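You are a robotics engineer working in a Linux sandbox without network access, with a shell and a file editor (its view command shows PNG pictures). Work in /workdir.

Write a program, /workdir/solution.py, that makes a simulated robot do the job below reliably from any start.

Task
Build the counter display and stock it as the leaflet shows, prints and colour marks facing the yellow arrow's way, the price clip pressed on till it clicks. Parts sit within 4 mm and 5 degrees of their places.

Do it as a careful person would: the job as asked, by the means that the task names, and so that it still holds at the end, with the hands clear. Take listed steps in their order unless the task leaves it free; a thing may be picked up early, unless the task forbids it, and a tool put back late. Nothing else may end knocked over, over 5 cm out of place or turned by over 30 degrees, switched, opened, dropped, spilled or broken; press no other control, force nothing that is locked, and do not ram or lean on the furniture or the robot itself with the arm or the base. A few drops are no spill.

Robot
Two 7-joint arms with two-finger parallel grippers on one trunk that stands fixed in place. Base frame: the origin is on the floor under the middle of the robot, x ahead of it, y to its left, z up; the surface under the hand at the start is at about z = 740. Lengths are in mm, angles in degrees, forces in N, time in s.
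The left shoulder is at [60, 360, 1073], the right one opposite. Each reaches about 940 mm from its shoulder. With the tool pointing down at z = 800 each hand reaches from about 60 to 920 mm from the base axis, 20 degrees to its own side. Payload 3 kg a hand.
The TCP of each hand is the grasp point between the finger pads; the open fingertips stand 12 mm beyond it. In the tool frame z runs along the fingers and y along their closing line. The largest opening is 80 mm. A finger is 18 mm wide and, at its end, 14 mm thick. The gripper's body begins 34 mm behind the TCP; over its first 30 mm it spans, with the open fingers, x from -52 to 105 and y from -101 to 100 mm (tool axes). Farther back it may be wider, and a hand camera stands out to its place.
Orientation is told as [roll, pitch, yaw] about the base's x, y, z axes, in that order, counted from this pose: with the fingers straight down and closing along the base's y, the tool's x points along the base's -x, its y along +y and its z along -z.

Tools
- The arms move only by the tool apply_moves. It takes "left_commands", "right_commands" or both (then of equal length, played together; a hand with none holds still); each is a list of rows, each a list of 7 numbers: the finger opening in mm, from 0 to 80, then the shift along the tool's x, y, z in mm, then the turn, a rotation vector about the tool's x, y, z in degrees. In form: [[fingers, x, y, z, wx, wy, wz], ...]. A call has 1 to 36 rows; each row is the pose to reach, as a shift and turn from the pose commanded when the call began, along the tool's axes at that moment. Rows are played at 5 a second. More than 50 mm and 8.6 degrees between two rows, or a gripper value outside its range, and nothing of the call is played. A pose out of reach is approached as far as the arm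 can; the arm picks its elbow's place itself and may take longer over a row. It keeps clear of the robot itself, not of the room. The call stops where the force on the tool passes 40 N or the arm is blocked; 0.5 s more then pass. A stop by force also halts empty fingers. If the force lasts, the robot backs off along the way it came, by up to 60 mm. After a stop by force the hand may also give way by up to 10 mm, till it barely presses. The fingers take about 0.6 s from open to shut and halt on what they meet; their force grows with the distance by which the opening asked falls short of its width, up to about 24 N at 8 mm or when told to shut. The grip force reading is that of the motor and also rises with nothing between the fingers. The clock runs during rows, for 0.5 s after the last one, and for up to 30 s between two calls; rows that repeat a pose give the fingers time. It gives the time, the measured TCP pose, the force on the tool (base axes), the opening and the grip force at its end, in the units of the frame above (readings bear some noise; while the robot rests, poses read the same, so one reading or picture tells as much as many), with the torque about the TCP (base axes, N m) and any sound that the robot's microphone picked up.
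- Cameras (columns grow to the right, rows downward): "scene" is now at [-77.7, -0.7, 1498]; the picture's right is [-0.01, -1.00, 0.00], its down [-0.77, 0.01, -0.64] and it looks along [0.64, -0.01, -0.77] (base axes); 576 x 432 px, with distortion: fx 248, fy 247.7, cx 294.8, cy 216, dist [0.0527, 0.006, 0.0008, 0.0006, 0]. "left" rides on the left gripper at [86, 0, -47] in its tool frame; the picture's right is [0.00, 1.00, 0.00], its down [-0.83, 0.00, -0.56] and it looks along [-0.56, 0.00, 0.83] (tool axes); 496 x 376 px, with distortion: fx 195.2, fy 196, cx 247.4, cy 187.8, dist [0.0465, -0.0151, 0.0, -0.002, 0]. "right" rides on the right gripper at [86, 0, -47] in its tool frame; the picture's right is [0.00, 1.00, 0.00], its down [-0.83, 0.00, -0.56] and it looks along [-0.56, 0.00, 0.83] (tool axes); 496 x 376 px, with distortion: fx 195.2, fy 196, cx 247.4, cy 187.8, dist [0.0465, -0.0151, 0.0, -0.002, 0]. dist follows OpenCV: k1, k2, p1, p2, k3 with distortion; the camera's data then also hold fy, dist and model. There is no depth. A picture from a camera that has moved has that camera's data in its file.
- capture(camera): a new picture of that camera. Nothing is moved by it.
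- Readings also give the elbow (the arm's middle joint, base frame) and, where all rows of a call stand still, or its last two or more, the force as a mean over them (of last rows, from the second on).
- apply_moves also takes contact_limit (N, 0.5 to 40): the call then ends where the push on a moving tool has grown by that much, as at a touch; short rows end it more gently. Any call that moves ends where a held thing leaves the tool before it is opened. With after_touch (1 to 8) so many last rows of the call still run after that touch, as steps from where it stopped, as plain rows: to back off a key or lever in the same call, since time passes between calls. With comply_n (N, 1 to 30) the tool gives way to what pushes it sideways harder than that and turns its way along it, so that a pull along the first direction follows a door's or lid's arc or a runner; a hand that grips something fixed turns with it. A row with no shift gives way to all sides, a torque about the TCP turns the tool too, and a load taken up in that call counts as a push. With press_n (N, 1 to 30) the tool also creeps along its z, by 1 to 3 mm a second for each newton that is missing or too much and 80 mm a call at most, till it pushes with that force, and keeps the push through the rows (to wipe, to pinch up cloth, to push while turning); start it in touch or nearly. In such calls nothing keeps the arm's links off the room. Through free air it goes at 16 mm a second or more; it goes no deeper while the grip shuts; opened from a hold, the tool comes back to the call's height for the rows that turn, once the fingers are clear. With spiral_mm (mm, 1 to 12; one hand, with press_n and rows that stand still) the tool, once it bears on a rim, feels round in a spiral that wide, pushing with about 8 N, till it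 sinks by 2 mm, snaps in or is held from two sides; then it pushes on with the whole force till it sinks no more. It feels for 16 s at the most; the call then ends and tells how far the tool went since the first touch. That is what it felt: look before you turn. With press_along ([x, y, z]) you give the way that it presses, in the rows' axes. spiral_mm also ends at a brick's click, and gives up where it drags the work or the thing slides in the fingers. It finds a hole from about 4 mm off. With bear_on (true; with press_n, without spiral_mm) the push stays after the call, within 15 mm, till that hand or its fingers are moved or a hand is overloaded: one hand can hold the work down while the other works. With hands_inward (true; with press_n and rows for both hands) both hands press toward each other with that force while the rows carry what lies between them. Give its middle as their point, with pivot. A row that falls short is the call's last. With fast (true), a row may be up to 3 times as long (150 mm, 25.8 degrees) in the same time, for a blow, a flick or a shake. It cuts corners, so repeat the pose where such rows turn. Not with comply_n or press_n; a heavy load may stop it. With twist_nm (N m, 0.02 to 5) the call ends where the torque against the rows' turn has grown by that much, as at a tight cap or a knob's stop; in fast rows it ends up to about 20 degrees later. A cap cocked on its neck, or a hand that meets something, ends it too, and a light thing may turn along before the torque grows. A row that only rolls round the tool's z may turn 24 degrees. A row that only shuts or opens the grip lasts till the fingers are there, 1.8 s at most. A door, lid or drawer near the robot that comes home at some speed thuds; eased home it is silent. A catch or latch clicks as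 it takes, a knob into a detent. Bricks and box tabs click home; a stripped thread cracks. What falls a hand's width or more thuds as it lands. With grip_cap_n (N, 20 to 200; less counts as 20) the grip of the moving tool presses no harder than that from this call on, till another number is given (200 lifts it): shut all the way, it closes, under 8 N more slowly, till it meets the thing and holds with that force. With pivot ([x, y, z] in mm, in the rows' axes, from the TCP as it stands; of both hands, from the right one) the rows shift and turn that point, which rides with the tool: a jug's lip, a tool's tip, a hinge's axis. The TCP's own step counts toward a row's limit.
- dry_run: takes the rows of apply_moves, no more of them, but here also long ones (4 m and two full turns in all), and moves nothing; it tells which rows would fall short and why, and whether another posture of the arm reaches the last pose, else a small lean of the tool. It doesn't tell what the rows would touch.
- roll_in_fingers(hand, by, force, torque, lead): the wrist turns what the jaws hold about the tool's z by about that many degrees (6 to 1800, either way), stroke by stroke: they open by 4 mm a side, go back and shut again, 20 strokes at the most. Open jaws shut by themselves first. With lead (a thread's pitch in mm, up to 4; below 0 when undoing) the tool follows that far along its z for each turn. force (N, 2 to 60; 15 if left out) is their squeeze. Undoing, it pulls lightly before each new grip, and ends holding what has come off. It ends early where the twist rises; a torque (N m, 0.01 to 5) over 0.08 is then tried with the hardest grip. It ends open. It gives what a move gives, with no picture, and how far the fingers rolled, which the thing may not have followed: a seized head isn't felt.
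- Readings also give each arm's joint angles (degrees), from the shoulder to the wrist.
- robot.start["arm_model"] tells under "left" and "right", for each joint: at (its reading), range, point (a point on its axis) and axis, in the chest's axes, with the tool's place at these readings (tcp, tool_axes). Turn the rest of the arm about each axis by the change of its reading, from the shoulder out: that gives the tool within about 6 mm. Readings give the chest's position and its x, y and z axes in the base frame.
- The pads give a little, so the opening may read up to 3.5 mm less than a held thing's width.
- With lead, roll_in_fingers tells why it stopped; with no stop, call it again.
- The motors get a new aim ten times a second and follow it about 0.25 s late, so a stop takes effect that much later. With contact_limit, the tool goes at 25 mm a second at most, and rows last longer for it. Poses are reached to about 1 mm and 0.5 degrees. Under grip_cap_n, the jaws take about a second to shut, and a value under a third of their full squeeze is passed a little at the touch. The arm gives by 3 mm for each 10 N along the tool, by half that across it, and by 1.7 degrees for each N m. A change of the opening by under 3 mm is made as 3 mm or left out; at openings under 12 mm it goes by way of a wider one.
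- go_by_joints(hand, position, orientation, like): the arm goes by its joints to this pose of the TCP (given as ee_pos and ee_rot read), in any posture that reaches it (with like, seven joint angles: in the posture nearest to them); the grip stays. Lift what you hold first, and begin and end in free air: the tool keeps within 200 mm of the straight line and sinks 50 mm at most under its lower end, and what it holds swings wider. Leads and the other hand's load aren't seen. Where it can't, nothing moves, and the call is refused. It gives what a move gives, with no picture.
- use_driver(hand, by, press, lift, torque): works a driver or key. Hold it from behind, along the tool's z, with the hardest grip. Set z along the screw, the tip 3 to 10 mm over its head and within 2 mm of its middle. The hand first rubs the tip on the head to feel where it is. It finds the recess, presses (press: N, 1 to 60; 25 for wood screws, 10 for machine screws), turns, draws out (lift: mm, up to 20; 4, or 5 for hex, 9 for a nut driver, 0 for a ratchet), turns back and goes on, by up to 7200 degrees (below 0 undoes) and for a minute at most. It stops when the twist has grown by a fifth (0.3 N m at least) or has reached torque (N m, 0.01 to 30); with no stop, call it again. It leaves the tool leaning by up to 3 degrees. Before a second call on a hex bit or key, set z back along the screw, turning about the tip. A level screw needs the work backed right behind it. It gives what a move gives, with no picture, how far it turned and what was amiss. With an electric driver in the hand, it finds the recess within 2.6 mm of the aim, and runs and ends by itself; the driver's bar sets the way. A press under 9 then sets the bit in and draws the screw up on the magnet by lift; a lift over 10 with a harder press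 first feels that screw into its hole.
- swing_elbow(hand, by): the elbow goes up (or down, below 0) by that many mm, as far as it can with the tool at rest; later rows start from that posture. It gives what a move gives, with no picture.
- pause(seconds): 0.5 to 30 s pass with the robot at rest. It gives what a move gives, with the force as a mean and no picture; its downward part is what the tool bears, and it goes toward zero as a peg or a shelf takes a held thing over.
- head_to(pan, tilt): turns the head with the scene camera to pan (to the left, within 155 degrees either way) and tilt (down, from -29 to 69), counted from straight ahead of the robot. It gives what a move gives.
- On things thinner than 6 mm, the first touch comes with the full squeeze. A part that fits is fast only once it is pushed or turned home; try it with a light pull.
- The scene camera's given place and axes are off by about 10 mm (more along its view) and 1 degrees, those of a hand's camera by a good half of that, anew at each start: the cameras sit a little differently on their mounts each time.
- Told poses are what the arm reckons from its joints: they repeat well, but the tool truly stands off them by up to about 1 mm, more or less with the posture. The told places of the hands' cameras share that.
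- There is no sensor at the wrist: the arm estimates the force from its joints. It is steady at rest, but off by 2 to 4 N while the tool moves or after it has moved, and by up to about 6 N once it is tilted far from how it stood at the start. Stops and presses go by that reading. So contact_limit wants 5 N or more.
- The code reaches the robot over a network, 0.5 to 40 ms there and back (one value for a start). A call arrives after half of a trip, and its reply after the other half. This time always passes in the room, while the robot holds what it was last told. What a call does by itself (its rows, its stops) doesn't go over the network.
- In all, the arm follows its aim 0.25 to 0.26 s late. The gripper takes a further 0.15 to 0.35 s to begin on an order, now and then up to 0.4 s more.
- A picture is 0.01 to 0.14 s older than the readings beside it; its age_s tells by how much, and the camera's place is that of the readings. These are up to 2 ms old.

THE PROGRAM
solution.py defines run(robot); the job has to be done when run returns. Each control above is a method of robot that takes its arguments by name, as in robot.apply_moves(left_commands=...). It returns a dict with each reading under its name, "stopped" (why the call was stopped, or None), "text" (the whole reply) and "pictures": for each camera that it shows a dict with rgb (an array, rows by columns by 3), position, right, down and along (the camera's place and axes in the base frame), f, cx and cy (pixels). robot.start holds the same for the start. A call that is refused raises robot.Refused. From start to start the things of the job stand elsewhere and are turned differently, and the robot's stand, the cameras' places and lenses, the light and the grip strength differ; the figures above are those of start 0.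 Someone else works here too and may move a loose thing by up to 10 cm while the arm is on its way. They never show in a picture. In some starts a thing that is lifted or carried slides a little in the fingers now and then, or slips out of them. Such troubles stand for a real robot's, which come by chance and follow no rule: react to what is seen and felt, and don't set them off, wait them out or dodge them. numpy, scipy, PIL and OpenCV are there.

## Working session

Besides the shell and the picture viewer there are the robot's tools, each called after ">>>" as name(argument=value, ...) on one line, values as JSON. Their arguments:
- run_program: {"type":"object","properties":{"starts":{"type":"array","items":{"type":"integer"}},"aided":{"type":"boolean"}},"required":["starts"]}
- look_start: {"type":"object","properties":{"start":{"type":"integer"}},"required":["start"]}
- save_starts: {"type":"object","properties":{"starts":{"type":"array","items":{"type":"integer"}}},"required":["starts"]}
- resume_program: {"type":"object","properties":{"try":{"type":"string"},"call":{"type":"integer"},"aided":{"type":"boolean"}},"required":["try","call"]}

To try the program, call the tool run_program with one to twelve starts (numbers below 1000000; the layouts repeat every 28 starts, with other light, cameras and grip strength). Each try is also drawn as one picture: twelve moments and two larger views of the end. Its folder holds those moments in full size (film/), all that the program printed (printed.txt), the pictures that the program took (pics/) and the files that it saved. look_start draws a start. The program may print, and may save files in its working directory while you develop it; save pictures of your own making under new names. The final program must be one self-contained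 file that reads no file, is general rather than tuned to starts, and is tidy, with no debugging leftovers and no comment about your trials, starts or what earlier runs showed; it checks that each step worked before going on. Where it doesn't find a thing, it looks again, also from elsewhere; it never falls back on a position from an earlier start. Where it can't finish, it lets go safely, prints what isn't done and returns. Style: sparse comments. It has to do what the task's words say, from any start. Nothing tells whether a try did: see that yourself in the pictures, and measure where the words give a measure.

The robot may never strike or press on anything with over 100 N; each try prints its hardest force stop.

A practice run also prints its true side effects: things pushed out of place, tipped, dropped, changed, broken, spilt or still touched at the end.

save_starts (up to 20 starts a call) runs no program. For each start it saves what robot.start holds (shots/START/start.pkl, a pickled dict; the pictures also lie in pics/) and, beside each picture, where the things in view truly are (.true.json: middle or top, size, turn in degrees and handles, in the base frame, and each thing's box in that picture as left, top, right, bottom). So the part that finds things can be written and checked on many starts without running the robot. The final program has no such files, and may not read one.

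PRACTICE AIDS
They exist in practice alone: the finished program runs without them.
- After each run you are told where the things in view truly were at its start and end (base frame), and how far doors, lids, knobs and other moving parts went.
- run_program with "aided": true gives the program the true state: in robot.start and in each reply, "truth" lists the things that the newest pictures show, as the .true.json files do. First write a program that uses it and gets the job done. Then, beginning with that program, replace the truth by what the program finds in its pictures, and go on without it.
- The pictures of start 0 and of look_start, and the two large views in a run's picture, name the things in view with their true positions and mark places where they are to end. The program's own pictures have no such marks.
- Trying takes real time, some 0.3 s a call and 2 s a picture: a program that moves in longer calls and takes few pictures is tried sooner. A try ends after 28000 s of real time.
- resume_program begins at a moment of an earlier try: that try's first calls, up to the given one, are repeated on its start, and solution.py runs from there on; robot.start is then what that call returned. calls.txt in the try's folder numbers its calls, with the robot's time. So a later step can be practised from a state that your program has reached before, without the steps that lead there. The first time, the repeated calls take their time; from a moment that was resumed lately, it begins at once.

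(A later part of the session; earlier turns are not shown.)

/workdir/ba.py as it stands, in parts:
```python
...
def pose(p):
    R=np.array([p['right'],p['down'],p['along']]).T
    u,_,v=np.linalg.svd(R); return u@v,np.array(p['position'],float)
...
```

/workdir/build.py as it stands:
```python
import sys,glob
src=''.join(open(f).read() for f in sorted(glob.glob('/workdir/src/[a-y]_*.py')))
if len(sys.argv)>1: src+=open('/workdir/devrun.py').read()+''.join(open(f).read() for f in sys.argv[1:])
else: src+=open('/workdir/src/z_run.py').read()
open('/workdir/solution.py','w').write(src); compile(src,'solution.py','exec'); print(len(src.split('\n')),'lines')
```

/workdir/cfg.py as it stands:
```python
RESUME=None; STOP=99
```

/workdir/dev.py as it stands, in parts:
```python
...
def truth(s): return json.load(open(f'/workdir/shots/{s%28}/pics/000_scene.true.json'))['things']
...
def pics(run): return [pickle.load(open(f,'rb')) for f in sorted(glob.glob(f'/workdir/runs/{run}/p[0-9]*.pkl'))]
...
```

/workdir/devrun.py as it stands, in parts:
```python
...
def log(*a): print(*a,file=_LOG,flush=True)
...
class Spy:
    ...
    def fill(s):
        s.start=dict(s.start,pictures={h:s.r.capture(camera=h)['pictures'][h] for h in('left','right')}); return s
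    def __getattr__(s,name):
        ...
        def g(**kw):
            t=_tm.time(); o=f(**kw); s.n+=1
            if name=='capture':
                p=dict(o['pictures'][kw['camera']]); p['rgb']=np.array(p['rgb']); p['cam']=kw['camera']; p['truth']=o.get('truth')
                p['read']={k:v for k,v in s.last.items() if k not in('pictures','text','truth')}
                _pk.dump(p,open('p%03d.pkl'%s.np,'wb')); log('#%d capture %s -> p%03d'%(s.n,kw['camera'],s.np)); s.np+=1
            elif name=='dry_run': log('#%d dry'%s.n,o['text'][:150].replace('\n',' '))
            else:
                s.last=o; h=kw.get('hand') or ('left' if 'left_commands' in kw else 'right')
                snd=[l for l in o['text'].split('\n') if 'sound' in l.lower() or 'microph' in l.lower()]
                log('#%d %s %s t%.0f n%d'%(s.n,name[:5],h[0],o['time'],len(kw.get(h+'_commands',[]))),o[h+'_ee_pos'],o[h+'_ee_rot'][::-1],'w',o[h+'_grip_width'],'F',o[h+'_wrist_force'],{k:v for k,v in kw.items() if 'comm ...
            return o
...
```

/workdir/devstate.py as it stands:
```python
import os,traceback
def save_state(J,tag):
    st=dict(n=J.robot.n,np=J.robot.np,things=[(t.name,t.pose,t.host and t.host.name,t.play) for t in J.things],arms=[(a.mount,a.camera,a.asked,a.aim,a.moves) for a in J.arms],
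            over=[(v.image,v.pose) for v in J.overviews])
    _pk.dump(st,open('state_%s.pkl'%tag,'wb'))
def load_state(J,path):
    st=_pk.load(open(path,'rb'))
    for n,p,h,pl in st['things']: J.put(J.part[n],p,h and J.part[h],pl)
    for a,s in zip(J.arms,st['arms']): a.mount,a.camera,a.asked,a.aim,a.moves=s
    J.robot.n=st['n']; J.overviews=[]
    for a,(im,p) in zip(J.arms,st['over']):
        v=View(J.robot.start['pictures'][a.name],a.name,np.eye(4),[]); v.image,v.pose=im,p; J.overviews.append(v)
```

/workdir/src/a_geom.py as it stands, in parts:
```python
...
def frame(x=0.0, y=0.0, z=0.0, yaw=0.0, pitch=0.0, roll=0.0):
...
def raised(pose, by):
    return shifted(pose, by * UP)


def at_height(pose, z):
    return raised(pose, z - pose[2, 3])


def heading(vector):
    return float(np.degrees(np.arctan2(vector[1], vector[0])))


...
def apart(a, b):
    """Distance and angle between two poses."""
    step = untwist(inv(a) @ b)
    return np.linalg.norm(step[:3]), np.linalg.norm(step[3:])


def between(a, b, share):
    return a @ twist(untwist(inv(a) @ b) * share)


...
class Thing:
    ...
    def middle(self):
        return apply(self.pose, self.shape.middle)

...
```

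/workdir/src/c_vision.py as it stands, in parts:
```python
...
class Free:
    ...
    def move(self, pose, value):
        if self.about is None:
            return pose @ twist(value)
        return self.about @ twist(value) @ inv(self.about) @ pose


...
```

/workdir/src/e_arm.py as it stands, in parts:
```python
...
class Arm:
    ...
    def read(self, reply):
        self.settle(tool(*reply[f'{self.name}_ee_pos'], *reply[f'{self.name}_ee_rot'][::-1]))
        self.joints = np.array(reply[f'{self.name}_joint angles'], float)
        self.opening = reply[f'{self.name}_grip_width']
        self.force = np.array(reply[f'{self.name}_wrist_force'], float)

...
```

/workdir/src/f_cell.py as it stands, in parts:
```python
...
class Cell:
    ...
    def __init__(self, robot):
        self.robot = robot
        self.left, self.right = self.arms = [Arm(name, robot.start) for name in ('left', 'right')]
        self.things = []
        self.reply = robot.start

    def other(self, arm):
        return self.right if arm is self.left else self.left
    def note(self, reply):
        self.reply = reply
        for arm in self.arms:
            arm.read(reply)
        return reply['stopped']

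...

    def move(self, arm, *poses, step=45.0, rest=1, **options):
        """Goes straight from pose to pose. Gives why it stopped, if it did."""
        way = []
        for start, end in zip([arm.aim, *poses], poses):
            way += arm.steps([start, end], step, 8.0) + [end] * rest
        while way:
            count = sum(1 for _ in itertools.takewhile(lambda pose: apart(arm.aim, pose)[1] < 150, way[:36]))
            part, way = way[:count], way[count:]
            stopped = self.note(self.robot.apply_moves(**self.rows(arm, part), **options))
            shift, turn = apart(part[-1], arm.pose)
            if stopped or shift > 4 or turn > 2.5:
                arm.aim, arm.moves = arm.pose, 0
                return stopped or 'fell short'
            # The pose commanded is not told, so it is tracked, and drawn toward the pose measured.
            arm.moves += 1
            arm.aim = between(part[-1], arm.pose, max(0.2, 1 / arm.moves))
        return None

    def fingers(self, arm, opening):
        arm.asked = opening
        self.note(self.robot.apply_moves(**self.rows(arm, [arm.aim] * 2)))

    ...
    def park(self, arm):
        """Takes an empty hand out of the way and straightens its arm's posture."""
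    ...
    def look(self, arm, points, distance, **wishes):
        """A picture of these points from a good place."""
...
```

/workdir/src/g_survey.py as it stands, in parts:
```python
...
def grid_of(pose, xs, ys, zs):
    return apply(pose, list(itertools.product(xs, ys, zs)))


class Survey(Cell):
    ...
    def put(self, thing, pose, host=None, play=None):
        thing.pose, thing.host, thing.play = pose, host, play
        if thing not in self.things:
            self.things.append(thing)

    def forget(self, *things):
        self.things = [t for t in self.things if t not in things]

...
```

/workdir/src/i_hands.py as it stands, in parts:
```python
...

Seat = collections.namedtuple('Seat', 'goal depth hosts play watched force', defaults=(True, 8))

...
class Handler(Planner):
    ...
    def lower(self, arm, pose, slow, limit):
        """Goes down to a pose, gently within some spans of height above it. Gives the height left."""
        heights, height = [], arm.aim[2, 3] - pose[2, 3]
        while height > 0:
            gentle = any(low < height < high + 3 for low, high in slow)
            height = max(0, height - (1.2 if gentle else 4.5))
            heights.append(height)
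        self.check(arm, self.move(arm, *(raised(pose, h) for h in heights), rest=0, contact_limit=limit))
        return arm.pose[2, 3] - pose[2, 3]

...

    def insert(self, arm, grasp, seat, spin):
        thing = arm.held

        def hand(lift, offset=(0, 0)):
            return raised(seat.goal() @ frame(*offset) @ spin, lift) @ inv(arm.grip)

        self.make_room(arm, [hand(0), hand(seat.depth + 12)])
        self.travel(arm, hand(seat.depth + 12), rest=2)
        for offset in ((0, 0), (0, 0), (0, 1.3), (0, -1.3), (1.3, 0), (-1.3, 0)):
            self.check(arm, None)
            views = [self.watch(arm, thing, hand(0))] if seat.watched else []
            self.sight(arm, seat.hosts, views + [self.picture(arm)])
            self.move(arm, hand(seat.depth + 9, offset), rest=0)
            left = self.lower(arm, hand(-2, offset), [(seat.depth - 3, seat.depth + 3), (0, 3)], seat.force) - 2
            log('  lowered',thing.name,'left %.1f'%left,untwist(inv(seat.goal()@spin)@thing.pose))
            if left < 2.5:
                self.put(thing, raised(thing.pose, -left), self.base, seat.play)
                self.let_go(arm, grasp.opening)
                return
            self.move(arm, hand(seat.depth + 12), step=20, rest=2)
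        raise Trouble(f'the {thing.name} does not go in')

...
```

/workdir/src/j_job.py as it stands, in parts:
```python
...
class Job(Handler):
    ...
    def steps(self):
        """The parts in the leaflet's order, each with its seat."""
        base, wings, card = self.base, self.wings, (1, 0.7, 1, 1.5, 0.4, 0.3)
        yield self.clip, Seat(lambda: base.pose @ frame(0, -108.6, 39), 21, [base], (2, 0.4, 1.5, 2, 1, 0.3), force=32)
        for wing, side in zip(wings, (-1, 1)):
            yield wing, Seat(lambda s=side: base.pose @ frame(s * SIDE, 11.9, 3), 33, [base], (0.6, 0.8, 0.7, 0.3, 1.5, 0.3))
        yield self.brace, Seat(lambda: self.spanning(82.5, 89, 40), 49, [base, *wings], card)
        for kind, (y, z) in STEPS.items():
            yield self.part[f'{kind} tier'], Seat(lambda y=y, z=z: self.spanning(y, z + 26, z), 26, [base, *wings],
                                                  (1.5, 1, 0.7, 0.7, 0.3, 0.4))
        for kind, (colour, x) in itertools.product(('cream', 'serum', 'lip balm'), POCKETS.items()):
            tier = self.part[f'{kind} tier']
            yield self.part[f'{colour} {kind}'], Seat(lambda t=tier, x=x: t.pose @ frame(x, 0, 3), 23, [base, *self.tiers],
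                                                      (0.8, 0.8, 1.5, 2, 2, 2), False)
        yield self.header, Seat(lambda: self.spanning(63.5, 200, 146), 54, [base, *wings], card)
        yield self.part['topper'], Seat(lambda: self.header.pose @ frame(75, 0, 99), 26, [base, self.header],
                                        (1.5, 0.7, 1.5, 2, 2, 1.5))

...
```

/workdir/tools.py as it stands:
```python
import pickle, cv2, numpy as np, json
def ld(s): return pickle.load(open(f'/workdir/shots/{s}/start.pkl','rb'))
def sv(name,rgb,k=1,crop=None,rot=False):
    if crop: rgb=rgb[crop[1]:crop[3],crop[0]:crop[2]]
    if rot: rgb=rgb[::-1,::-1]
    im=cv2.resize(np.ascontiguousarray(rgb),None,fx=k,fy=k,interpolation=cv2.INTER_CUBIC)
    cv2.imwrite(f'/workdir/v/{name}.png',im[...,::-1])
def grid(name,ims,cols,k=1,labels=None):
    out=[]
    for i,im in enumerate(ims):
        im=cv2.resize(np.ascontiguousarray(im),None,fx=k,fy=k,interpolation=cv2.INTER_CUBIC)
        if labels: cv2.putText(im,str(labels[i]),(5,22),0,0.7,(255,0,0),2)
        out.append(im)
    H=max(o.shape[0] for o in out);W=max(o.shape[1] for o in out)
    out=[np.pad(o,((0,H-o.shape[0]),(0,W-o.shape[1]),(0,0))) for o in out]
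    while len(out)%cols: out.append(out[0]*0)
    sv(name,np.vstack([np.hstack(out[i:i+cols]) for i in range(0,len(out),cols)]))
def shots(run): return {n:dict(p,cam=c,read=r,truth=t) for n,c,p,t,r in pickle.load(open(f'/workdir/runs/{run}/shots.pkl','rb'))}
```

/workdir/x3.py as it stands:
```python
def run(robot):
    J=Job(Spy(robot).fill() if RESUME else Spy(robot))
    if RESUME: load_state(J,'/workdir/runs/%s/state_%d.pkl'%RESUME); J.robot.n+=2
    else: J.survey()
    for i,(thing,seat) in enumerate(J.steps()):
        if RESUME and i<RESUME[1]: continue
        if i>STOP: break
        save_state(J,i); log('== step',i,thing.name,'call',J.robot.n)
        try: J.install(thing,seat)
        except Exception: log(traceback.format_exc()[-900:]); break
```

>>> resume_program(try="009_start12", call=76, aided=true)

```text
start 12: the program crashed; ended at 116 s after 4 calls; force stops 0; side effects: cd price is still touched; picture: runs/013_start12/film.png
truly, at the start (base frame, mm): display base middle [527.0, 39.0, 758.0], turned -91.0 degrees; stepped wing middle [499.0, 410.0, 849.0], turned -101.0 degrees; stepped wing middle [493.0, 376.0, 849.0], turned -101.0 degrees; back brace middle [480.0, 307.0, 777.0], turned -11.0 degrees; header card middle [486.0, 341.0, 799.0], turned -11.0 degrees; round topper middle [391.0, 267.0, 785.0], turned -11.0 degrees; lip balm tier middle [562.0, -260.0, 762.0], turned -90.0 degrees; lip balm carton middle [368.0, -260.0, 785.0], turned -90.0 degrees; lip balm carton middle [368.0, -148.0, 785.0], turned -90.0 degrees; lip balm carton middle [345.0, -434.0, 776.0], turned 162.0 degrees; serum tier middle [628.0, -260.0, 762.0], turned -90.0 degrees; serum bottle middle [368.0, -316.0, 788.0], turned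 -90.0 degrees; serum bottle middle [426.0, -293.0, 788.0], turned -90.0 degrees; serum bottle middle [415.0, -433.0, 779.0], turned -116.0 degrees; cream tier middle [496.0, -260.0, 762.0], turned -90.0 degrees; cream carton middle [476.0, -464.0, 753.0], turned -6.0 degrees
truly, at the end (base frame, mm): display base middle [528.0, 39.0, 758.0], turned -91.0 degrees; stepped wing middle [500.0, 408.0, 849.0], turned -101.0 degrees; stepped wing middle [493.0, 374.0, 849.0], turned -101.0 degrees; back brace middle [479.0, 305.0, 777.0], turned -11.0 degrees; header card middle [388.0, 358.0, 799.0], turned -10.0 degrees; round topper middle [391.0, 266.0, 785.0], turned -11.0 degrees; lip balm tier middle [562.0, -260.0, 762.0], turned -90.0 degrees; lip balm carton middle [368.0, -260.0, 785.0], turned -90.0 degrees; lip balm carton middle [368.0, -148.0, 785.0], turned -90.0 degrees; lip balm carton middle [345.0, -434.0, 776.0], turned 162.0 degrees; serum tier middle [628.0, -260.0, 762.0], turned -90.0 degrees; serum bottle middle [368.0, -316.0, 788.0], turned -90.0 degrees; serum bottle middle [426.0, -293.0, 788.0], turned -90.0 degrees; serum bottle middle [415.0, -433.0, 779.0], turned -116.0 degrees; cream tier middle [496.0, -260.0, 762.0], turned -90.0 degrees; cream carton middle [476.0, -464.0, 753.0], turned -6.0 degrees
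Traceback (most recent call last):
  File "solution.py", line 1814, in run
    J.look(R,grid_of(J.base.pose,(-55,55),[-115],(15,40)),130,azimuth=heading(J.base.pose[:,1])+45,dip=30,extra=J.body(L))
    ~~~~~~^^^^^^^^^^^^^^^^^^^^^^^^^^^^^^^^^^^^^^^^^^^^^^^^^^^^^^^^^^^^^^^^^^^^^^^^^^^^^^^^^^^^^^^^^^^^^^^^^^^^^^^^^^^^^^^^
  File "solution.py", line 1129, in look
    raise Trouble(f'the {arm.name} hand finds no place to look from')
<run_path>.Trouble: the right hand finds no place to look from
```

```bash
cd /workdir && cat runs/013_start12/log.txt; python - <<'E'
from dev import *
ps=pics('013_start12')
grid('a',[ps[0]['rgb'][::-1,::-1][40:300,140:360],ps[2]['rgb'][::-1,::-1][60:320,100:400]],2,3)
E
```

```text
#48 capture left -> p000
#49 capture right -> p001Traceback (most recent call last):
  File "<stdin>", line 3, in <module>
IndexError: list index out of range
```

View /workdir/v/a.png

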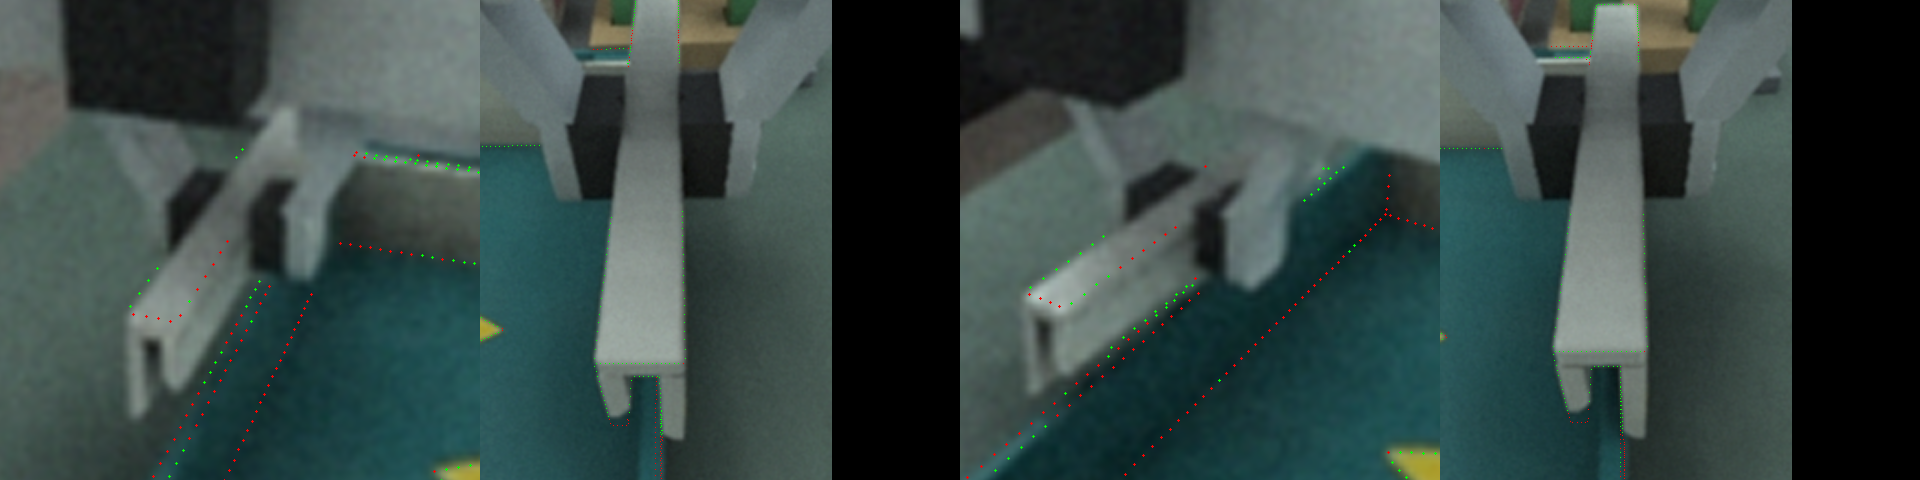

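```bash
cd /workdir && python - <<'E'
from dev import *
ps=pics('013_start12')
ss=shots('005_start0')
best=[]
for n,p in ss.items():
    a=np.array(p['along']); pos=np.array(p['position'])
    best.append((n,pos.round(),a.round(2)))
print([b for b in best if b[2][2]>-0.75 and b[1][0]>550][:12])
grid('a',[ps[0]['rgb'][::-1,::-1][40:300,140:360],cv2.resize(ps[1]['rgb'][::-1,::-1][150:280,190:320],None,fx=2,fy=2,interpolation=cv2.INTER_CUBIC)],2,2.6)
E
```

```text
[('l27', array([ 621.,  498., 1043.]), array([-0.55, -0.46, -0.7 ])), ('r20', array([ 585., -561.,  890.]), array([-0.  ,  0.77, -0.64]))]
```

View /workdir/v/a.png

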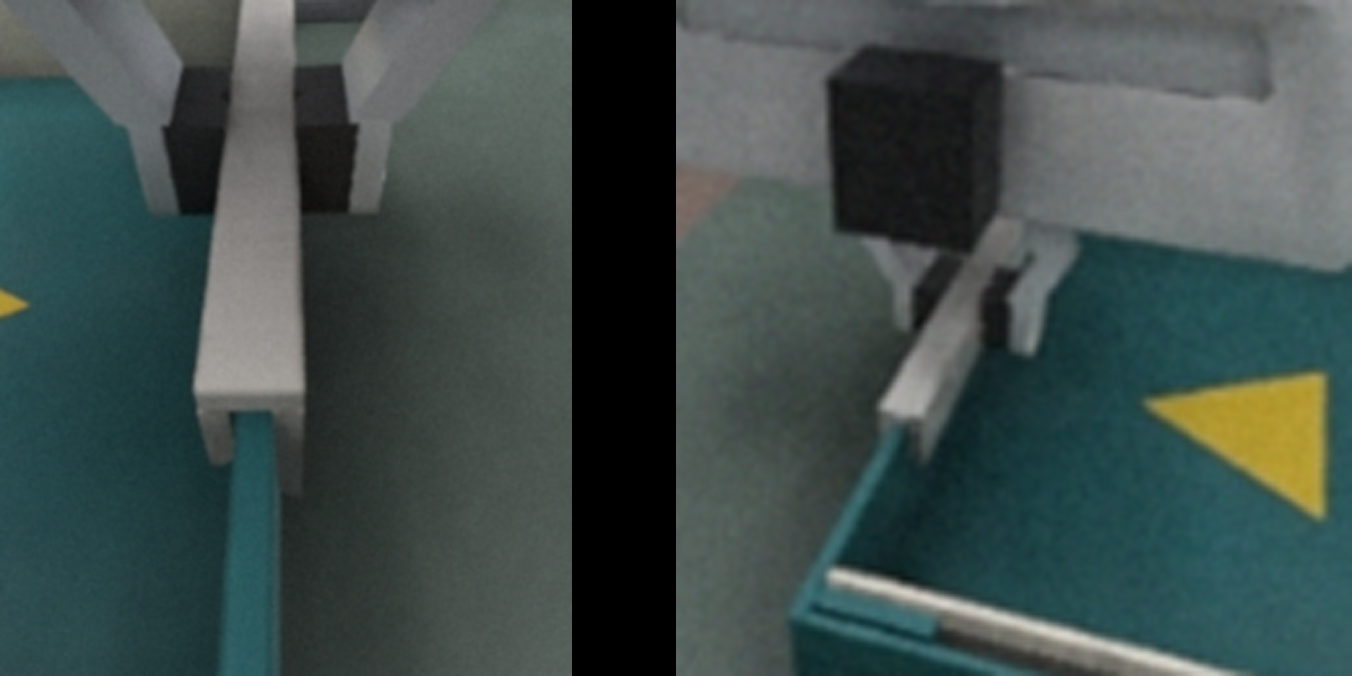

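```bash
cd /workdir && ls runs/013_start12/film runs/009_start12/film start0/pics; python - <<'E'
from dev import *
ss=shots('005_start0')
T=truth(0); print([t['name'] for t in T]); print(json.load(open('/workdir/shots/0/pics/000_scene.true.json')).keys())
for n,p in ss.items():
    if n[0]!='f': print(n,np.round(p['position']).astype(int),np.round(p['along'],1),end=' | ')
E
```

```text
runs/009_start12/film:
00_0s.png
01_13s.png
02_26s.png
03_37s.png
04_51s.png
05_72s.png
06_80s.png
07_92s.png
08_108s.png
09_123s.png
10_138s.png
11_152s.png

runs/013_start12/film:
00_112s.png
01_112s.png
02_112s.png
03_112s.png
04_112s.png
05_112s.png
06_116s.png
07_116s.png
08_116s.png
09_116s.png
10_116s.png
11_116s.png

start0/pics:
000_left.json
000_left.png
000_right.json
000_right.png
000_scene.json
000_scene.png
['display base', 'stepped wing', 'stepped wing', 'back brace', 'header card', 'round topper', 'lip balm tier', 'lip balm carton', 'lip balm carton', 'lip balm carton', 'serum tier', 'serum bottle', 'serum bottle', 'serum bottle', 'cream tier', 'cream carton']
dict_keys(['time_s', 'things'])
l0 [ 430   33 1056] [ 0.2 -0.  -1. ] | l1 [ 407  -97 1020] [ 0.3  0.4 -0.9] | l2 [ 407  161 1020] [ 0.3 -0.4 -0.9] | l3 [ 552  154 1002] [-0.3 -0.4 -0.9] | l4 [ 482   56 1038] [ 0.  -0.1 -1. ] | l5 [400 140 946] [ 0. -0. -1.] | l6 [560 141 946] [ 0.  0. -1.] | l7 [400 -80 945] [ 0.  0. -1.] | l8 [560 -80 946] [ 0.  0. -1.] | l9 [373  32 945] [ 0. -0. -1.] | l10 [252  33 879] [ 0.7 -0.  -0.7] | l11 [451 186 914] [-0.  0. -1.] | l12 [340 186 875] [ 0.6 -0.  -0.8] | l13 [523 229 892] [-0.4 -0.3 -0.9] | l14 [450 282 884] [-0.  -0.6 -0.8] | l15 [436 106 916] [ 0.1  0.4 -0.9] | l16 [326 246 944] [ 0.3  0.  -0.9] | l17 [370 125 906] [ 0.1  0.7 -0.7] | l18 [255 261 894] [ 0.8 -0.1 -0.6] | l19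 [396 347 979] [-0.1 -0.5 -0.9] | l20 [ 316  350 1085] [ 0.5 -0.1 -0.9] | l21 [ 480  330 1128] [ 0.  0. -1.] | l22 [ 506  592 1008] [-0.1 -0.8 -0.6] | l23 [ 498  527 1073] [-0.1 -0.6 -0.8] | l24 [ 458  198 1044] [ 0.1  0.7 -0.7] | l25 [ 321  288 1044] [ 0.6  0.4 -0.7] | l26 [ 362  520 1044] [ 0.5 -0.5 -0.7] | l27 [ 621  498 1043] [-0.5 -0.5 -0.7] | r0 [ 538 -259 1035] [ 0.1 -0.  -1. ] | r1 [ 496 -260  966] [ 0.  0. -1.] | r2 [ 562 -260  946] [ 0.  0. -1.] | r3 [ 628 -260  947] [ 0. -0. -1.] | r4 [ 477 -160  923] [ 0.5 -0.  -0.9] | r5 [ 561 -390 1002] [ 0.   0.5 -0.9] | r6 [ 540 -132 1002] [ 0.1 -0.5 -0.9] | r7 [ 374 -260 1090] [ 0.1 -0.  -1. ] | r8 [ 218 -259 1010] [ 0.7  0.  -0.7] | r9 [ 234 -219  990] [ 0.8 -0.  -0.6] | r10 [ 236 -243 1014] [ 0.8 -0.  -0.6] | r11 [ 529 -260 1016] [-0.5  0.  -0.9] | r12 [ 316 -404  990] [ 0.3  0.6 -0.8] | r13 [ 315 -116  991] [ 0.3 -0.6 -0.8] | r14 [ 286 -436  911] [ 0.6  0.  -0.8] | r15 [ 394 -546  911] [ 0.   0.6 -0.8] | r16 [ 516 -437  927] [-0.6  0.  -0.8] | r17 [ 429 -353 1049] [-0.2 -0.5 -0.8] | r18 [ 429 -351 1051] [-0.2 -0.5 -0.8] | r19 [ 430 -349 1050] [-0.2 -0.5 -0.8] | r20 [ 585 -561  890] [-0.   0.8 -0.6] | r21 [ 617 -354 1051] [-0.2 -0.5 -0.9] | r22 [ 610 -340 1052] [-0.2 -0.5 -0.9] | r23 [ 482 -116 1022] [-0.   0.5 -0.9] | 
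```

```bash
cd /workdir && cat > x4.py <<'E'
def run(robot):
    J=Job(Spy(robot).fill()); load_state(J,'/workdir/runs/009_start12/state_0.pkl')
    L,R=J.arms; L.asked=0; R.asked=80
    for a in J.arms: a.aim=a.pose
    J.forget(J.clip)
    J.move(L,raised(L.aim,7))
    J.fingers(L,26); J.move(L,raised(L.aim,30)); log(J.reply['text'][-300:])
    J.park(R)
    leaf=J.part['leaflet']
    for x in(-120,0,120):
      try: J.look(R if leaf.middle[1]<100 else L,grid_of(leaf.pose@frame(0,0,5,roll=-30.7),(x-60,x+60),[-10],(120,260)),170,azimuth=heading(leaf.pose[:,1]),dip=35)
      except Trouble as e: log(e)
E
python build.py devstate.py x4.py
```

```text
1820 lines
```

>>> resume_program(try="009_start12", call=76)

```text
start 12: the program ran to its end; ended at 129 s after 16 calls; force stops 0; side effects: none; picture: runs/014_start12/film.png
truly, at the start (base frame, mm): display base middle [527.0, 39.0, 758.0], turned -91.0 degrees; stepped wing middle [499.0, 410.0, 849.0], turned -101.0 degrees; stepped wing middle [493.0, 376.0, 849.0], turned -101.0 degrees; back brace middle [480.0, 307.0, 777.0], turned -11.0 degrees; header card middle [486.0, 341.0, 799.0], turned -11.0 degrees; round topper middle [391.0, 267.0, 785.0], turned -11.0 degrees; lip balm tier middle [562.0, -260.0, 762.0], turned -90.0 degrees; lip balm carton middle [368.0, -260.0, 785.0], turned -90.0 degrees; lip balm carton middle [368.0, -148.0, 785.0], turned -90.0 degrees; lip balm carton middle [345.0, -434.0, 776.0], turned 162.0 degrees; serum tier middle [628.0, -260.0, 762.0], turned -90.0 degrees; serum bottle middle [368.0, -316.0, 788.0], turned -90.0 degrees; serum bottle middle [426.0, -293.0, 788.0], turned -90.0 degrees; serum bottle middle [415.0, -433.0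, 779.0], turned -116.0 degrees; cream tier middle [496.0, -260.0, 762.0], turned -90.0 degrees; cream carton middle [476.0, -464.0, 753.0], turned -6.0 degrees
truly, at the end (base frame, mm): display base middle [527.0, 39.0, 758.0], turned -92.0 degrees; stepped wing middle [500.0, 408.0, 849.0], turned -101.0 degrees; stepped wing middle [493.0, 374.0, 849.0], turned -101.0 degrees; back brace middle [479.0, 305.0, 777.0], turned -11.0 degrees; header card middle [388.0, 358.0, 799.0], turned -10.0 degrees; round topper middle [391.0, 266.0, 785.0], turned -11.0 degrees; lip balm tier middle [562.0, -260.0, 762.0], turned -90.0 degrees; lip balm carton middle [368.0, -260.0, 785.0], turned -90.0 degrees; lip balm carton middle [368.0, -148.0, 785.0], turned -90.0 degrees; lip balm carton middle [345.0, -434.0, 776.0], turned 162.0 degrees; serum tier middle [628.0, -260.0, 762.0], turned -90.0 degrees; serum bottle middle [368.0, -316.0, 788.0], turned -90.0 degrees; serum bottle middle [426.0, -293.0, 788.0], turned -90.0 degrees; serum bottle middle [415.0, -433.0, 779.0], turned -116.0 degrees; cream tier middle [496.0, -260.0, 762.0], turned -90.0 degrees; cream carton middle [476.0, -464.0, 753.0], turned -6.0 degrees
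```

```bash
cd /workdir && cut -c1-200 runs/014_start12/log.txt; python - <<'E'
from dev import *
ps=pics('014_start12')
grid('a',[p['rgb'][::-1,::-1] for p in ps[:2]],2,1.9)
E
```

```text
#48 apply l t116 n2 [418.9, 34.1, 777.2] [-91.6, -2.7, -0.3] w 10.1 F [-0.5, 0.7, -1.9]  
#49 apply l t118 n2 [418.9, 34.1, 777.2] [-91.6, -2.7, -0.3] w 26.0 F [-0.6, 0.7, -1.8]  
#50 apply l t119 n2 [418.7, 34.7, 807.0] [-91.6, -2.7, -0.3] w 26.0 F [-0.3, 0.6, -1.2]  
right_joint angles: [28.2, -0.6, 0.1, 143.5, 43.0, 38.9, -111.2]
right_elbow: [130.0, -322.9, 1389.9]
left joints allow a turn about the tool's z of: [200.0, -210.0]
chest position: [0.0, -0.0, 1072.9]
chest axes: [[1.0, 0.0, -0.0001], [0.0, 1.0, 0.0], [0.0001, 0.0, 1.0]]
head pan, tilt: [0.7, 49.5]
#51 dry every row is in reach
#52 apply r t123 n18 [470.5, -440.3, 1130.5] [0.0, 0.0, -0.3] w 80.0 F [1.3, 0.4, -0.7]  
#53 dry every row is in reach
#54 apply r t126 n11 [747.3, -198.1, 993.3] [0.3, -25.8, -0.3] w 80.0 F [0.9, -1.3, 1.3]  
#55 capture right -> p000
#56 dry every row is in reach
#57 apply r t127 n5 [741.3, -318.5, 993.5] [0.1, -26.0, 0.1] w 80.0 F [0.6, 0.2, 1.4]  
#58 capture right -> p001
#59 dry every row is in reach
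#60 apply r t129 n5 [734.9, -438.3, 993.8] [0.1, -25.9, 0.1] w 80.0 F [0.5, -0.9, 0.6]  
#61 capture right -> p002
```

View /workdir/v/a.png

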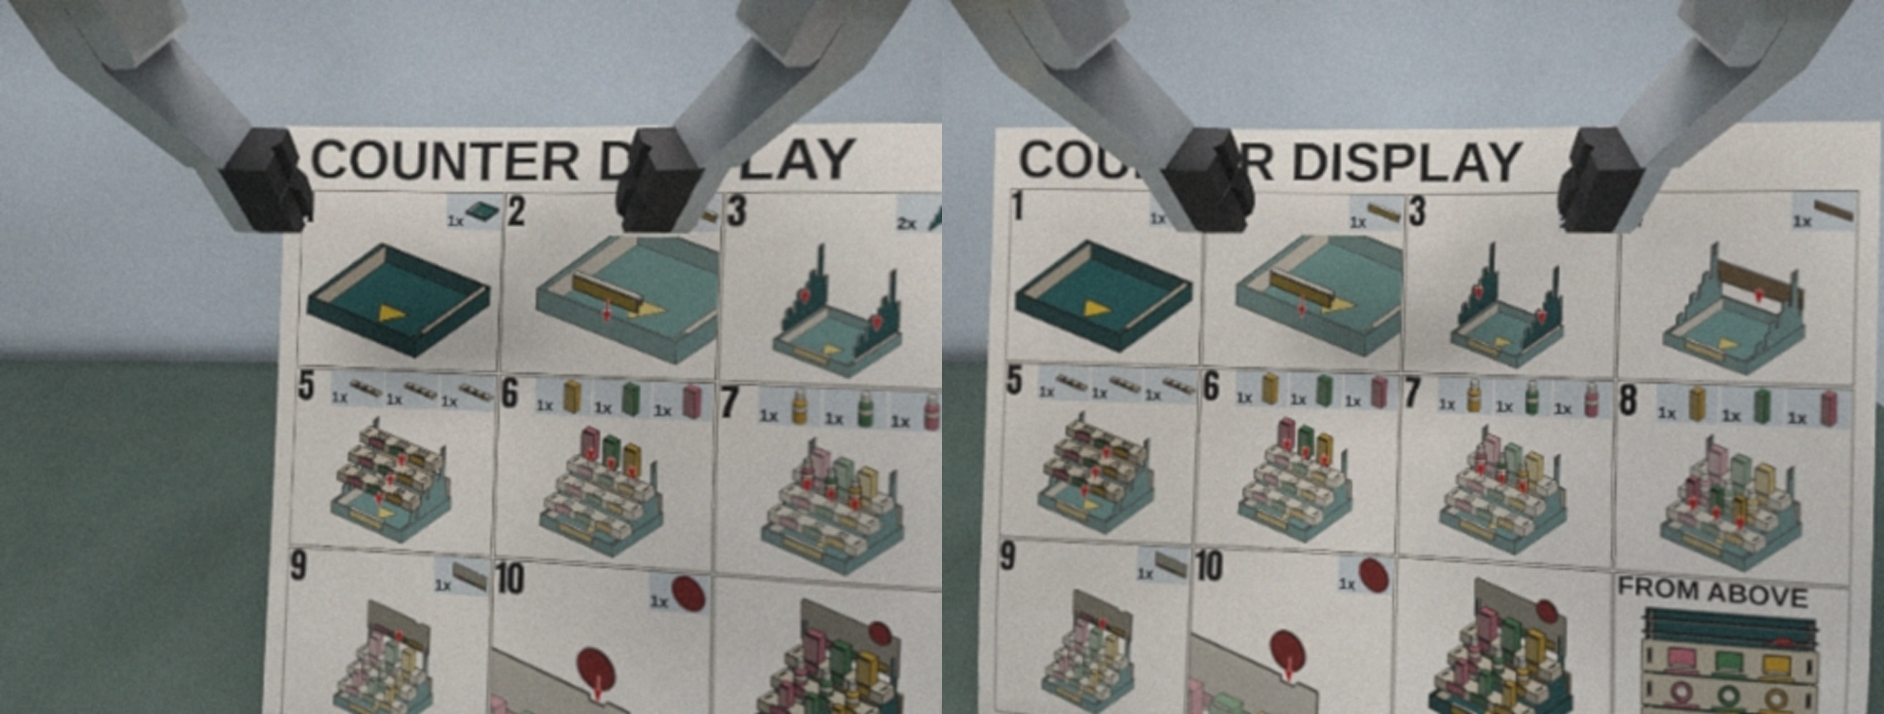

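```bash
cd /workdir && cat > solution.py <<'E'
def run(robot):
    seen=set(l.split(':')[0] for l in robot.start['text'].split('\n'))
    def go(z,w=(0,0,0),**k):
        r=robot.apply_moves(left_commands=[[0,*z,*w]]*2,**k)
        print(r['left_ee_pos'],r['left_ee_rot'],r['left_wrist_force'],r['stopped'],[l for l in r['text'].split('\n') if l.split(':')[0] not in seen])
    go([0,0,-16]); go([6.5,0,0]); go([0,0,6])
    for i in range(10): go([0,0,1.5])
    for i in range(7): go([0,0,-3])
E
```

```text
(no output)
```

>>> resume_program(try="009_start12", call=76)

```text
start 12: the program ran to its end; ended at 134 s after 20 calls; force stops 0; side effects: cd price is still touched; picture: runs/015_start12/film.png
truly, at the start (base frame, mm): display base middle [527.0, 39.0, 758.0], turned -91.0 degrees; stepped wing middle [499.0, 410.0, 849.0], turned -101.0 degrees; stepped wing middle [493.0, 376.0, 849.0], turned -101.0 degrees; back brace middle [480.0, 307.0, 777.0], turned -11.0 degrees; header card middle [486.0, 341.0, 799.0], turned -11.0 degrees; round topper middle [391.0, 267.0, 785.0], turned -11.0 degrees; lip balm tier middle [562.0, -260.0, 762.0], turned -90.0 degrees; lip balm carton middle [368.0, -260.0, 785.0], turned -90.0 degrees; lip balm carton middle [368.0, -148.0, 785.0], turned -90.0 degrees; lip balm carton middle [345.0, -434.0, 776.0], turned 162.0 degrees; serum tier middle [628.0, -260.0, 762.0], turned -90.0 degrees; serum bottle middle [368.0, -316.0, 788.0], turned -90.0 degrees; serum bottle middle [426.0, -293.0, 788.0], turned -90.0 degrees; serum bottle middle [415.0, -433.0, 779.0], turned -116.0 degrees; cream tier middle [496.0, -260.0, 762.0], turned -90.0 degrees; cream carton middle [476.0, -464.0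, 753.0], turned -6.0 degrees
truly, at the end (base frame, mm): display base middle [528.0, 38.0, 766.0], turned -92.0 degrees; stepped wing middle [500.0, 408.0, 849.0], turned -101.0 degrees; stepped wing middle [493.0, 374.0, 849.0], turned -101.0 degrees; back brace middle [479.0, 305.0, 777.0], turned -11.0 degrees; header card middle [388.0, 358.0, 799.0], turned -10.0 degrees; round topper middle [391.0, 266.0, 785.0], turned -11.0 degrees; lip balm tier middle [562.0, -260.0, 762.0], turned -90.0 degrees; lip balm carton middle [368.0, -260.0, 785.0], turned -90.0 degrees; lip balm carton middle [368.0, -148.0, 785.0], turned -90.0 degrees; lip balm carton middle [345.0, -434.0, 776.0], turned 162.0 degrees; serum tier middle [628.0, -260.0, 762.0], turned -90.0 degrees; serum bottle middle [368.0, -316.0, 788.0], turned -90.0 degrees; serum bottle middle [426.0, -293.0, 788.0], turned -90.0 degrees; serum bottle middle [415.0, -433.0, 779.0], turned -116.0 degrees; cream tier middle [496.0, -260.0, 762.0], turned -90.0 degrees; cream carton middle [476.0, -464.0, 753.0], turned -6.0 degrees
[419.6, 35.1, 785.5] [-0.3, -2.7, -91.6] [-0.1, 0.4, -2.5] None []
[419.7, 41.9, 786.1] [-0.3, -2.7, -91.6] [0.0, 0.7, -1.7] None []
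[419.5, 41.7, 779.8] [-0.3, -2.7, -91.6] [0.1, 0.6, -0.7] None []
[419.6, 41.6, 778.7] [-0.3, -2.7, -91.6] [-0.1, -0.1, -1.1] None []
[419.8, 41.5, 777.9] [-0.2, -2.5, -91.6] [-0.3, 0.2, 2.1] None []
[420.0, 41.4, 777.8] [-0.2, -2.4, -91.6] [-0.7, 0.0, 4.0] None []
[420.0, 41.2, 777.5] [0.0, -2.4, -91.6] [-0.2, 1.1, 9.1] None []
[420.1, 41.1, 777.4] [-0.1, -2.4, -91.6] [-2.4, 1.8, 12.1] None []
[420.1, 40.8, 777.3] [-0.1, -2.5, -91.6] [-1.2, 2.2, 14.1] None []
[420.2, 40.9, 776.5] [0.0, -2.3, -91.6] [-2.3, 3.1, 16.5] None ['heard: snap']
[420.4, 40.7, 776.4] [0.0, -2.4, -91.5] [-2.0, 2.7, 20.0] None []
[420.6, 40.4, 776.3] [0.0, -2.5, -91.6] [-4.2, 4.9, 27.0] None []
[420.6, 40.0, 776.2] [0.1, -2.6, -91.6] [-2.8, 2.6, 26.2] None []
[420.8, 39.9, 776.3] [0.1, -2.6, -91.5] [-1.9, 1.0, 21.5] None []
[420.9, 39.8, 776.3] [0.0, -2.6, -91.6] [-0.9, 0.1, 14.1] None []
[420.5, 40.0, 776.4] [0.0, -2.6, -91.6] [0.5, -1.4, 6.0] None []
[419.4, 41.3, 776.5] [-0.1, -2.6, -91.7] [0.7, -0.1, -0.6] None []
[419.4, 41.2, 779.2] [-0.5, -2.7, -91.6] [0.4, -0.3, -1.3] None []
[419.6, 41.2, 782.5] [-0.1, -2.7, -91.6] [-0.4, 0.5, -1.1] None []
[419.4, 41.6, 785.3] [-0.1, -2.7, -91.6] [-0.7, -0.1, -1.6] None []
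```

```bash
cd /workdir
python - <<'E'
p='devrun.py'; s=open(p).read()
s=s.replace("if 'sound' in l.lower() or 'microph' in l.lower()]","if l.startswith('heard')]").replace("(o['stopped'] or '')[:110]","(o['stopped'] or '')[:STOPLEN]")
s+="STOPLEN=300\n"
open(p,'w').write(s)
p='src/f_cell.py'; s=open(p).read()
s=s.replace("""        self.reply = robot.start

""","""        self.sounds = []

""").replace("""        self.reply = reply
        for arm""","""        self.sounds += [line for line in reply['text'].split('\\n') if line.startswith('heard')]
        for arm""")
s=s.replace("""            shift, turn = apart(part[-1], arm.pose)
            if stopped or shift > 4 or turn > 2.5:
                arm.aim, arm.moves = arm.pose, 0
                return stopped or 'fell short'
            # The pose commanded is not told, so it is tracked, and drawn toward the pose measured.
            arm.moves += 1
            arm.aim = between(part[-1], arm.pose, max(0.2, 1 / arm.moves))
""","""            shift, turn = apart(part[-1], arm.pose)
            if stopped or (not bearing and (shift > 4 or turn > 2.5)):
                arm.aim, arm.moves = arm.pose, 0
                return stopped or 'fell short'
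            # The pose commanded is not told, so it is tracked, and in free air drawn toward the pose measured.
            arm.moves += not bearing
            arm.aim = part[-1] if bearing else between(part[-1], arm.pose, max(0.2, 1 / arm.moves))
""").replace("def move(self, arm, *poses, step=45.0, rest=1, **options):","def move(self, arm, *poses, step=45.0, rest=1, bearing=False, **options):")
open(p,'w').write(s)
p='src/i_hands.py'; s=open(p).read()
s=s.replace("rest=0, contact_limit=limit))\n","rest=0, bearing=True, contact_limit=limit))\n")
s=s.replace("Seat = collections.namedtuple('Seat', 'goal depth hosts play watched force', defaults=(True, 8))","Seat = collections.namedtuple('Seat', 'goal depth hosts play watched', defaults=(True,))")
s=s.replace("(0, 3)], seat.force) - 2","(0, 3)], 8) - 2")
s=s.replace("""            if left < 2.5:
                self.put(thing, raised(thing.pose, -left), self.base, seat.play)
""","""            if self.press_home(arm) if thing is self.clip and left < 4 else left < 2.5:
                self.move(arm, raised(arm.pose, 0.3), rest=0, bearing=True)
                self.put(thing, at_height(thing.pose, seat.goal()[2, 3]), self.base, seat.play)
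""")
s=s.replace("""    def insert(self""","""    def press_home(self, arm):
        \"\"\"Pushes harder and harder till there is a click.\"\"\"
        self.sounds.clear()
        for _ in range(8):
            self.move(arm, raised(arm.aim, -2), bearing=True)
            clicked = any('snap' in sound or 'click' in sound for sound in self.sounds)
            if clicked or arm.force[2] > 30:
                return clicked
        return False

    def insert(self""")
open(p,'w').write(s)
p='src/j_job.py'; s=open(p).read()
s=s.replace(", (2, 0.4, 1.5, 2, 1, 0.3), force=32)",", (2, 0.4, 1, 1, 1, 0.3))")
open(p,'w').write(s)
E
echo "RESUME=('009_start12',0); STOP=99" > cfg.py; grep -n "== step" runs/009_start12/log.txt; python build.py cfg.py devstate.py x3.py
```

```text
89:== step 0 clip call 47
1831 lines
```

>>> resume_program(try="009_start12", call=47)

```text
start 12: the program ran to its end; ended at 202 s after 161 calls; force stops 0; side effects: none; picture: runs/016_start12/film.png
truly, at the start (base frame, mm): display base middle [527.0, 39.0, 758.0], turned -91.0 degrees; stepped wing middle [499.0, 410.0, 849.0], turned -101.0 degrees; stepped wing middle [493.0, 376.0, 849.0], turned -101.0 degrees; back brace middle [480.0, 307.0, 777.0], turned -11.0 degrees; header card middle [486.0, 341.0, 799.0], turned -11.0 degrees; round topper middle [391.0, 267.0, 785.0], turned -11.0 degrees; lip balm tier middle [562.0, -260.0, 762.0], turned -90.0 degrees; lip balm carton middle [368.0, -260.0, 785.0], turned -90.0 degrees; lip balm carton middle [368.0, -148.0, 785.0], turned -90.0 degrees; lip balm carton middle [345.0, -434.0, 776.0], turned 162.0 degrees; serum tier middle [628.0, -260.0, 762.0], turned -90.0 degrees; serum bottle middle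 [368.0, -316.0, 788.0], turned -90.0 degrees; serum bottle middle [426.0, -293.0, 788.0], turned -90.0 degrees; serum bottle middle [415.0, -433.0, 779.0], turned -116.0 degrees; cream tier middle [496.0, -260.0, 762.0], turned -90.0 degrees; cream carton middle [476.0, -464.0, 753.0], turned -6.0 degrees
truly, at the end (base frame, mm): display base middle [527.0, 37.0, 758.0], turned -91.0 degrees; stepped wing middle [611.0, 599.0, 840.0], turned -90.0 degrees; stepped wing middle [541.0, 148.0, 844.0], turned -91.0 degrees; back brace middle [480.0, 307.0, 777.0], turned -11.0 degrees; header card middle [388.0, 359.0, 799.0], turned -11.0 degrees; round topper middle [391.0, 267.0, 785.0], turned -11.0 degrees; lip balm tier middle [562.0, -260.0, 762.0], turned -90.0 degrees; lip balm carton middle [368.0, -260.0, 785.0], turned -90.0 degrees; lip balm carton middle [368.0, -148.0, 785.0], turned -90.0 degrees; lip balm carton middle [345.0, -434.0, 776.0], turned 162.0 degrees; serum tier middle [628.0, -260.0, 762.0], turned -90.0 degrees; serum bottle middle [368.0, -316.0, 788.0], turned -90.0 degrees; serum bottle middle [426.0, -293.0, 788.0], turned -90.0 degrees; serum bottle middle [415.0, -433.0, 779.0], turned -116.0 degrees; cream tier middle [496.0, -260.0, 762.0], turned -90.0 degrees; cream carton middle [476.0, -464.0, 753.0], turned -6.0 degrees
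```

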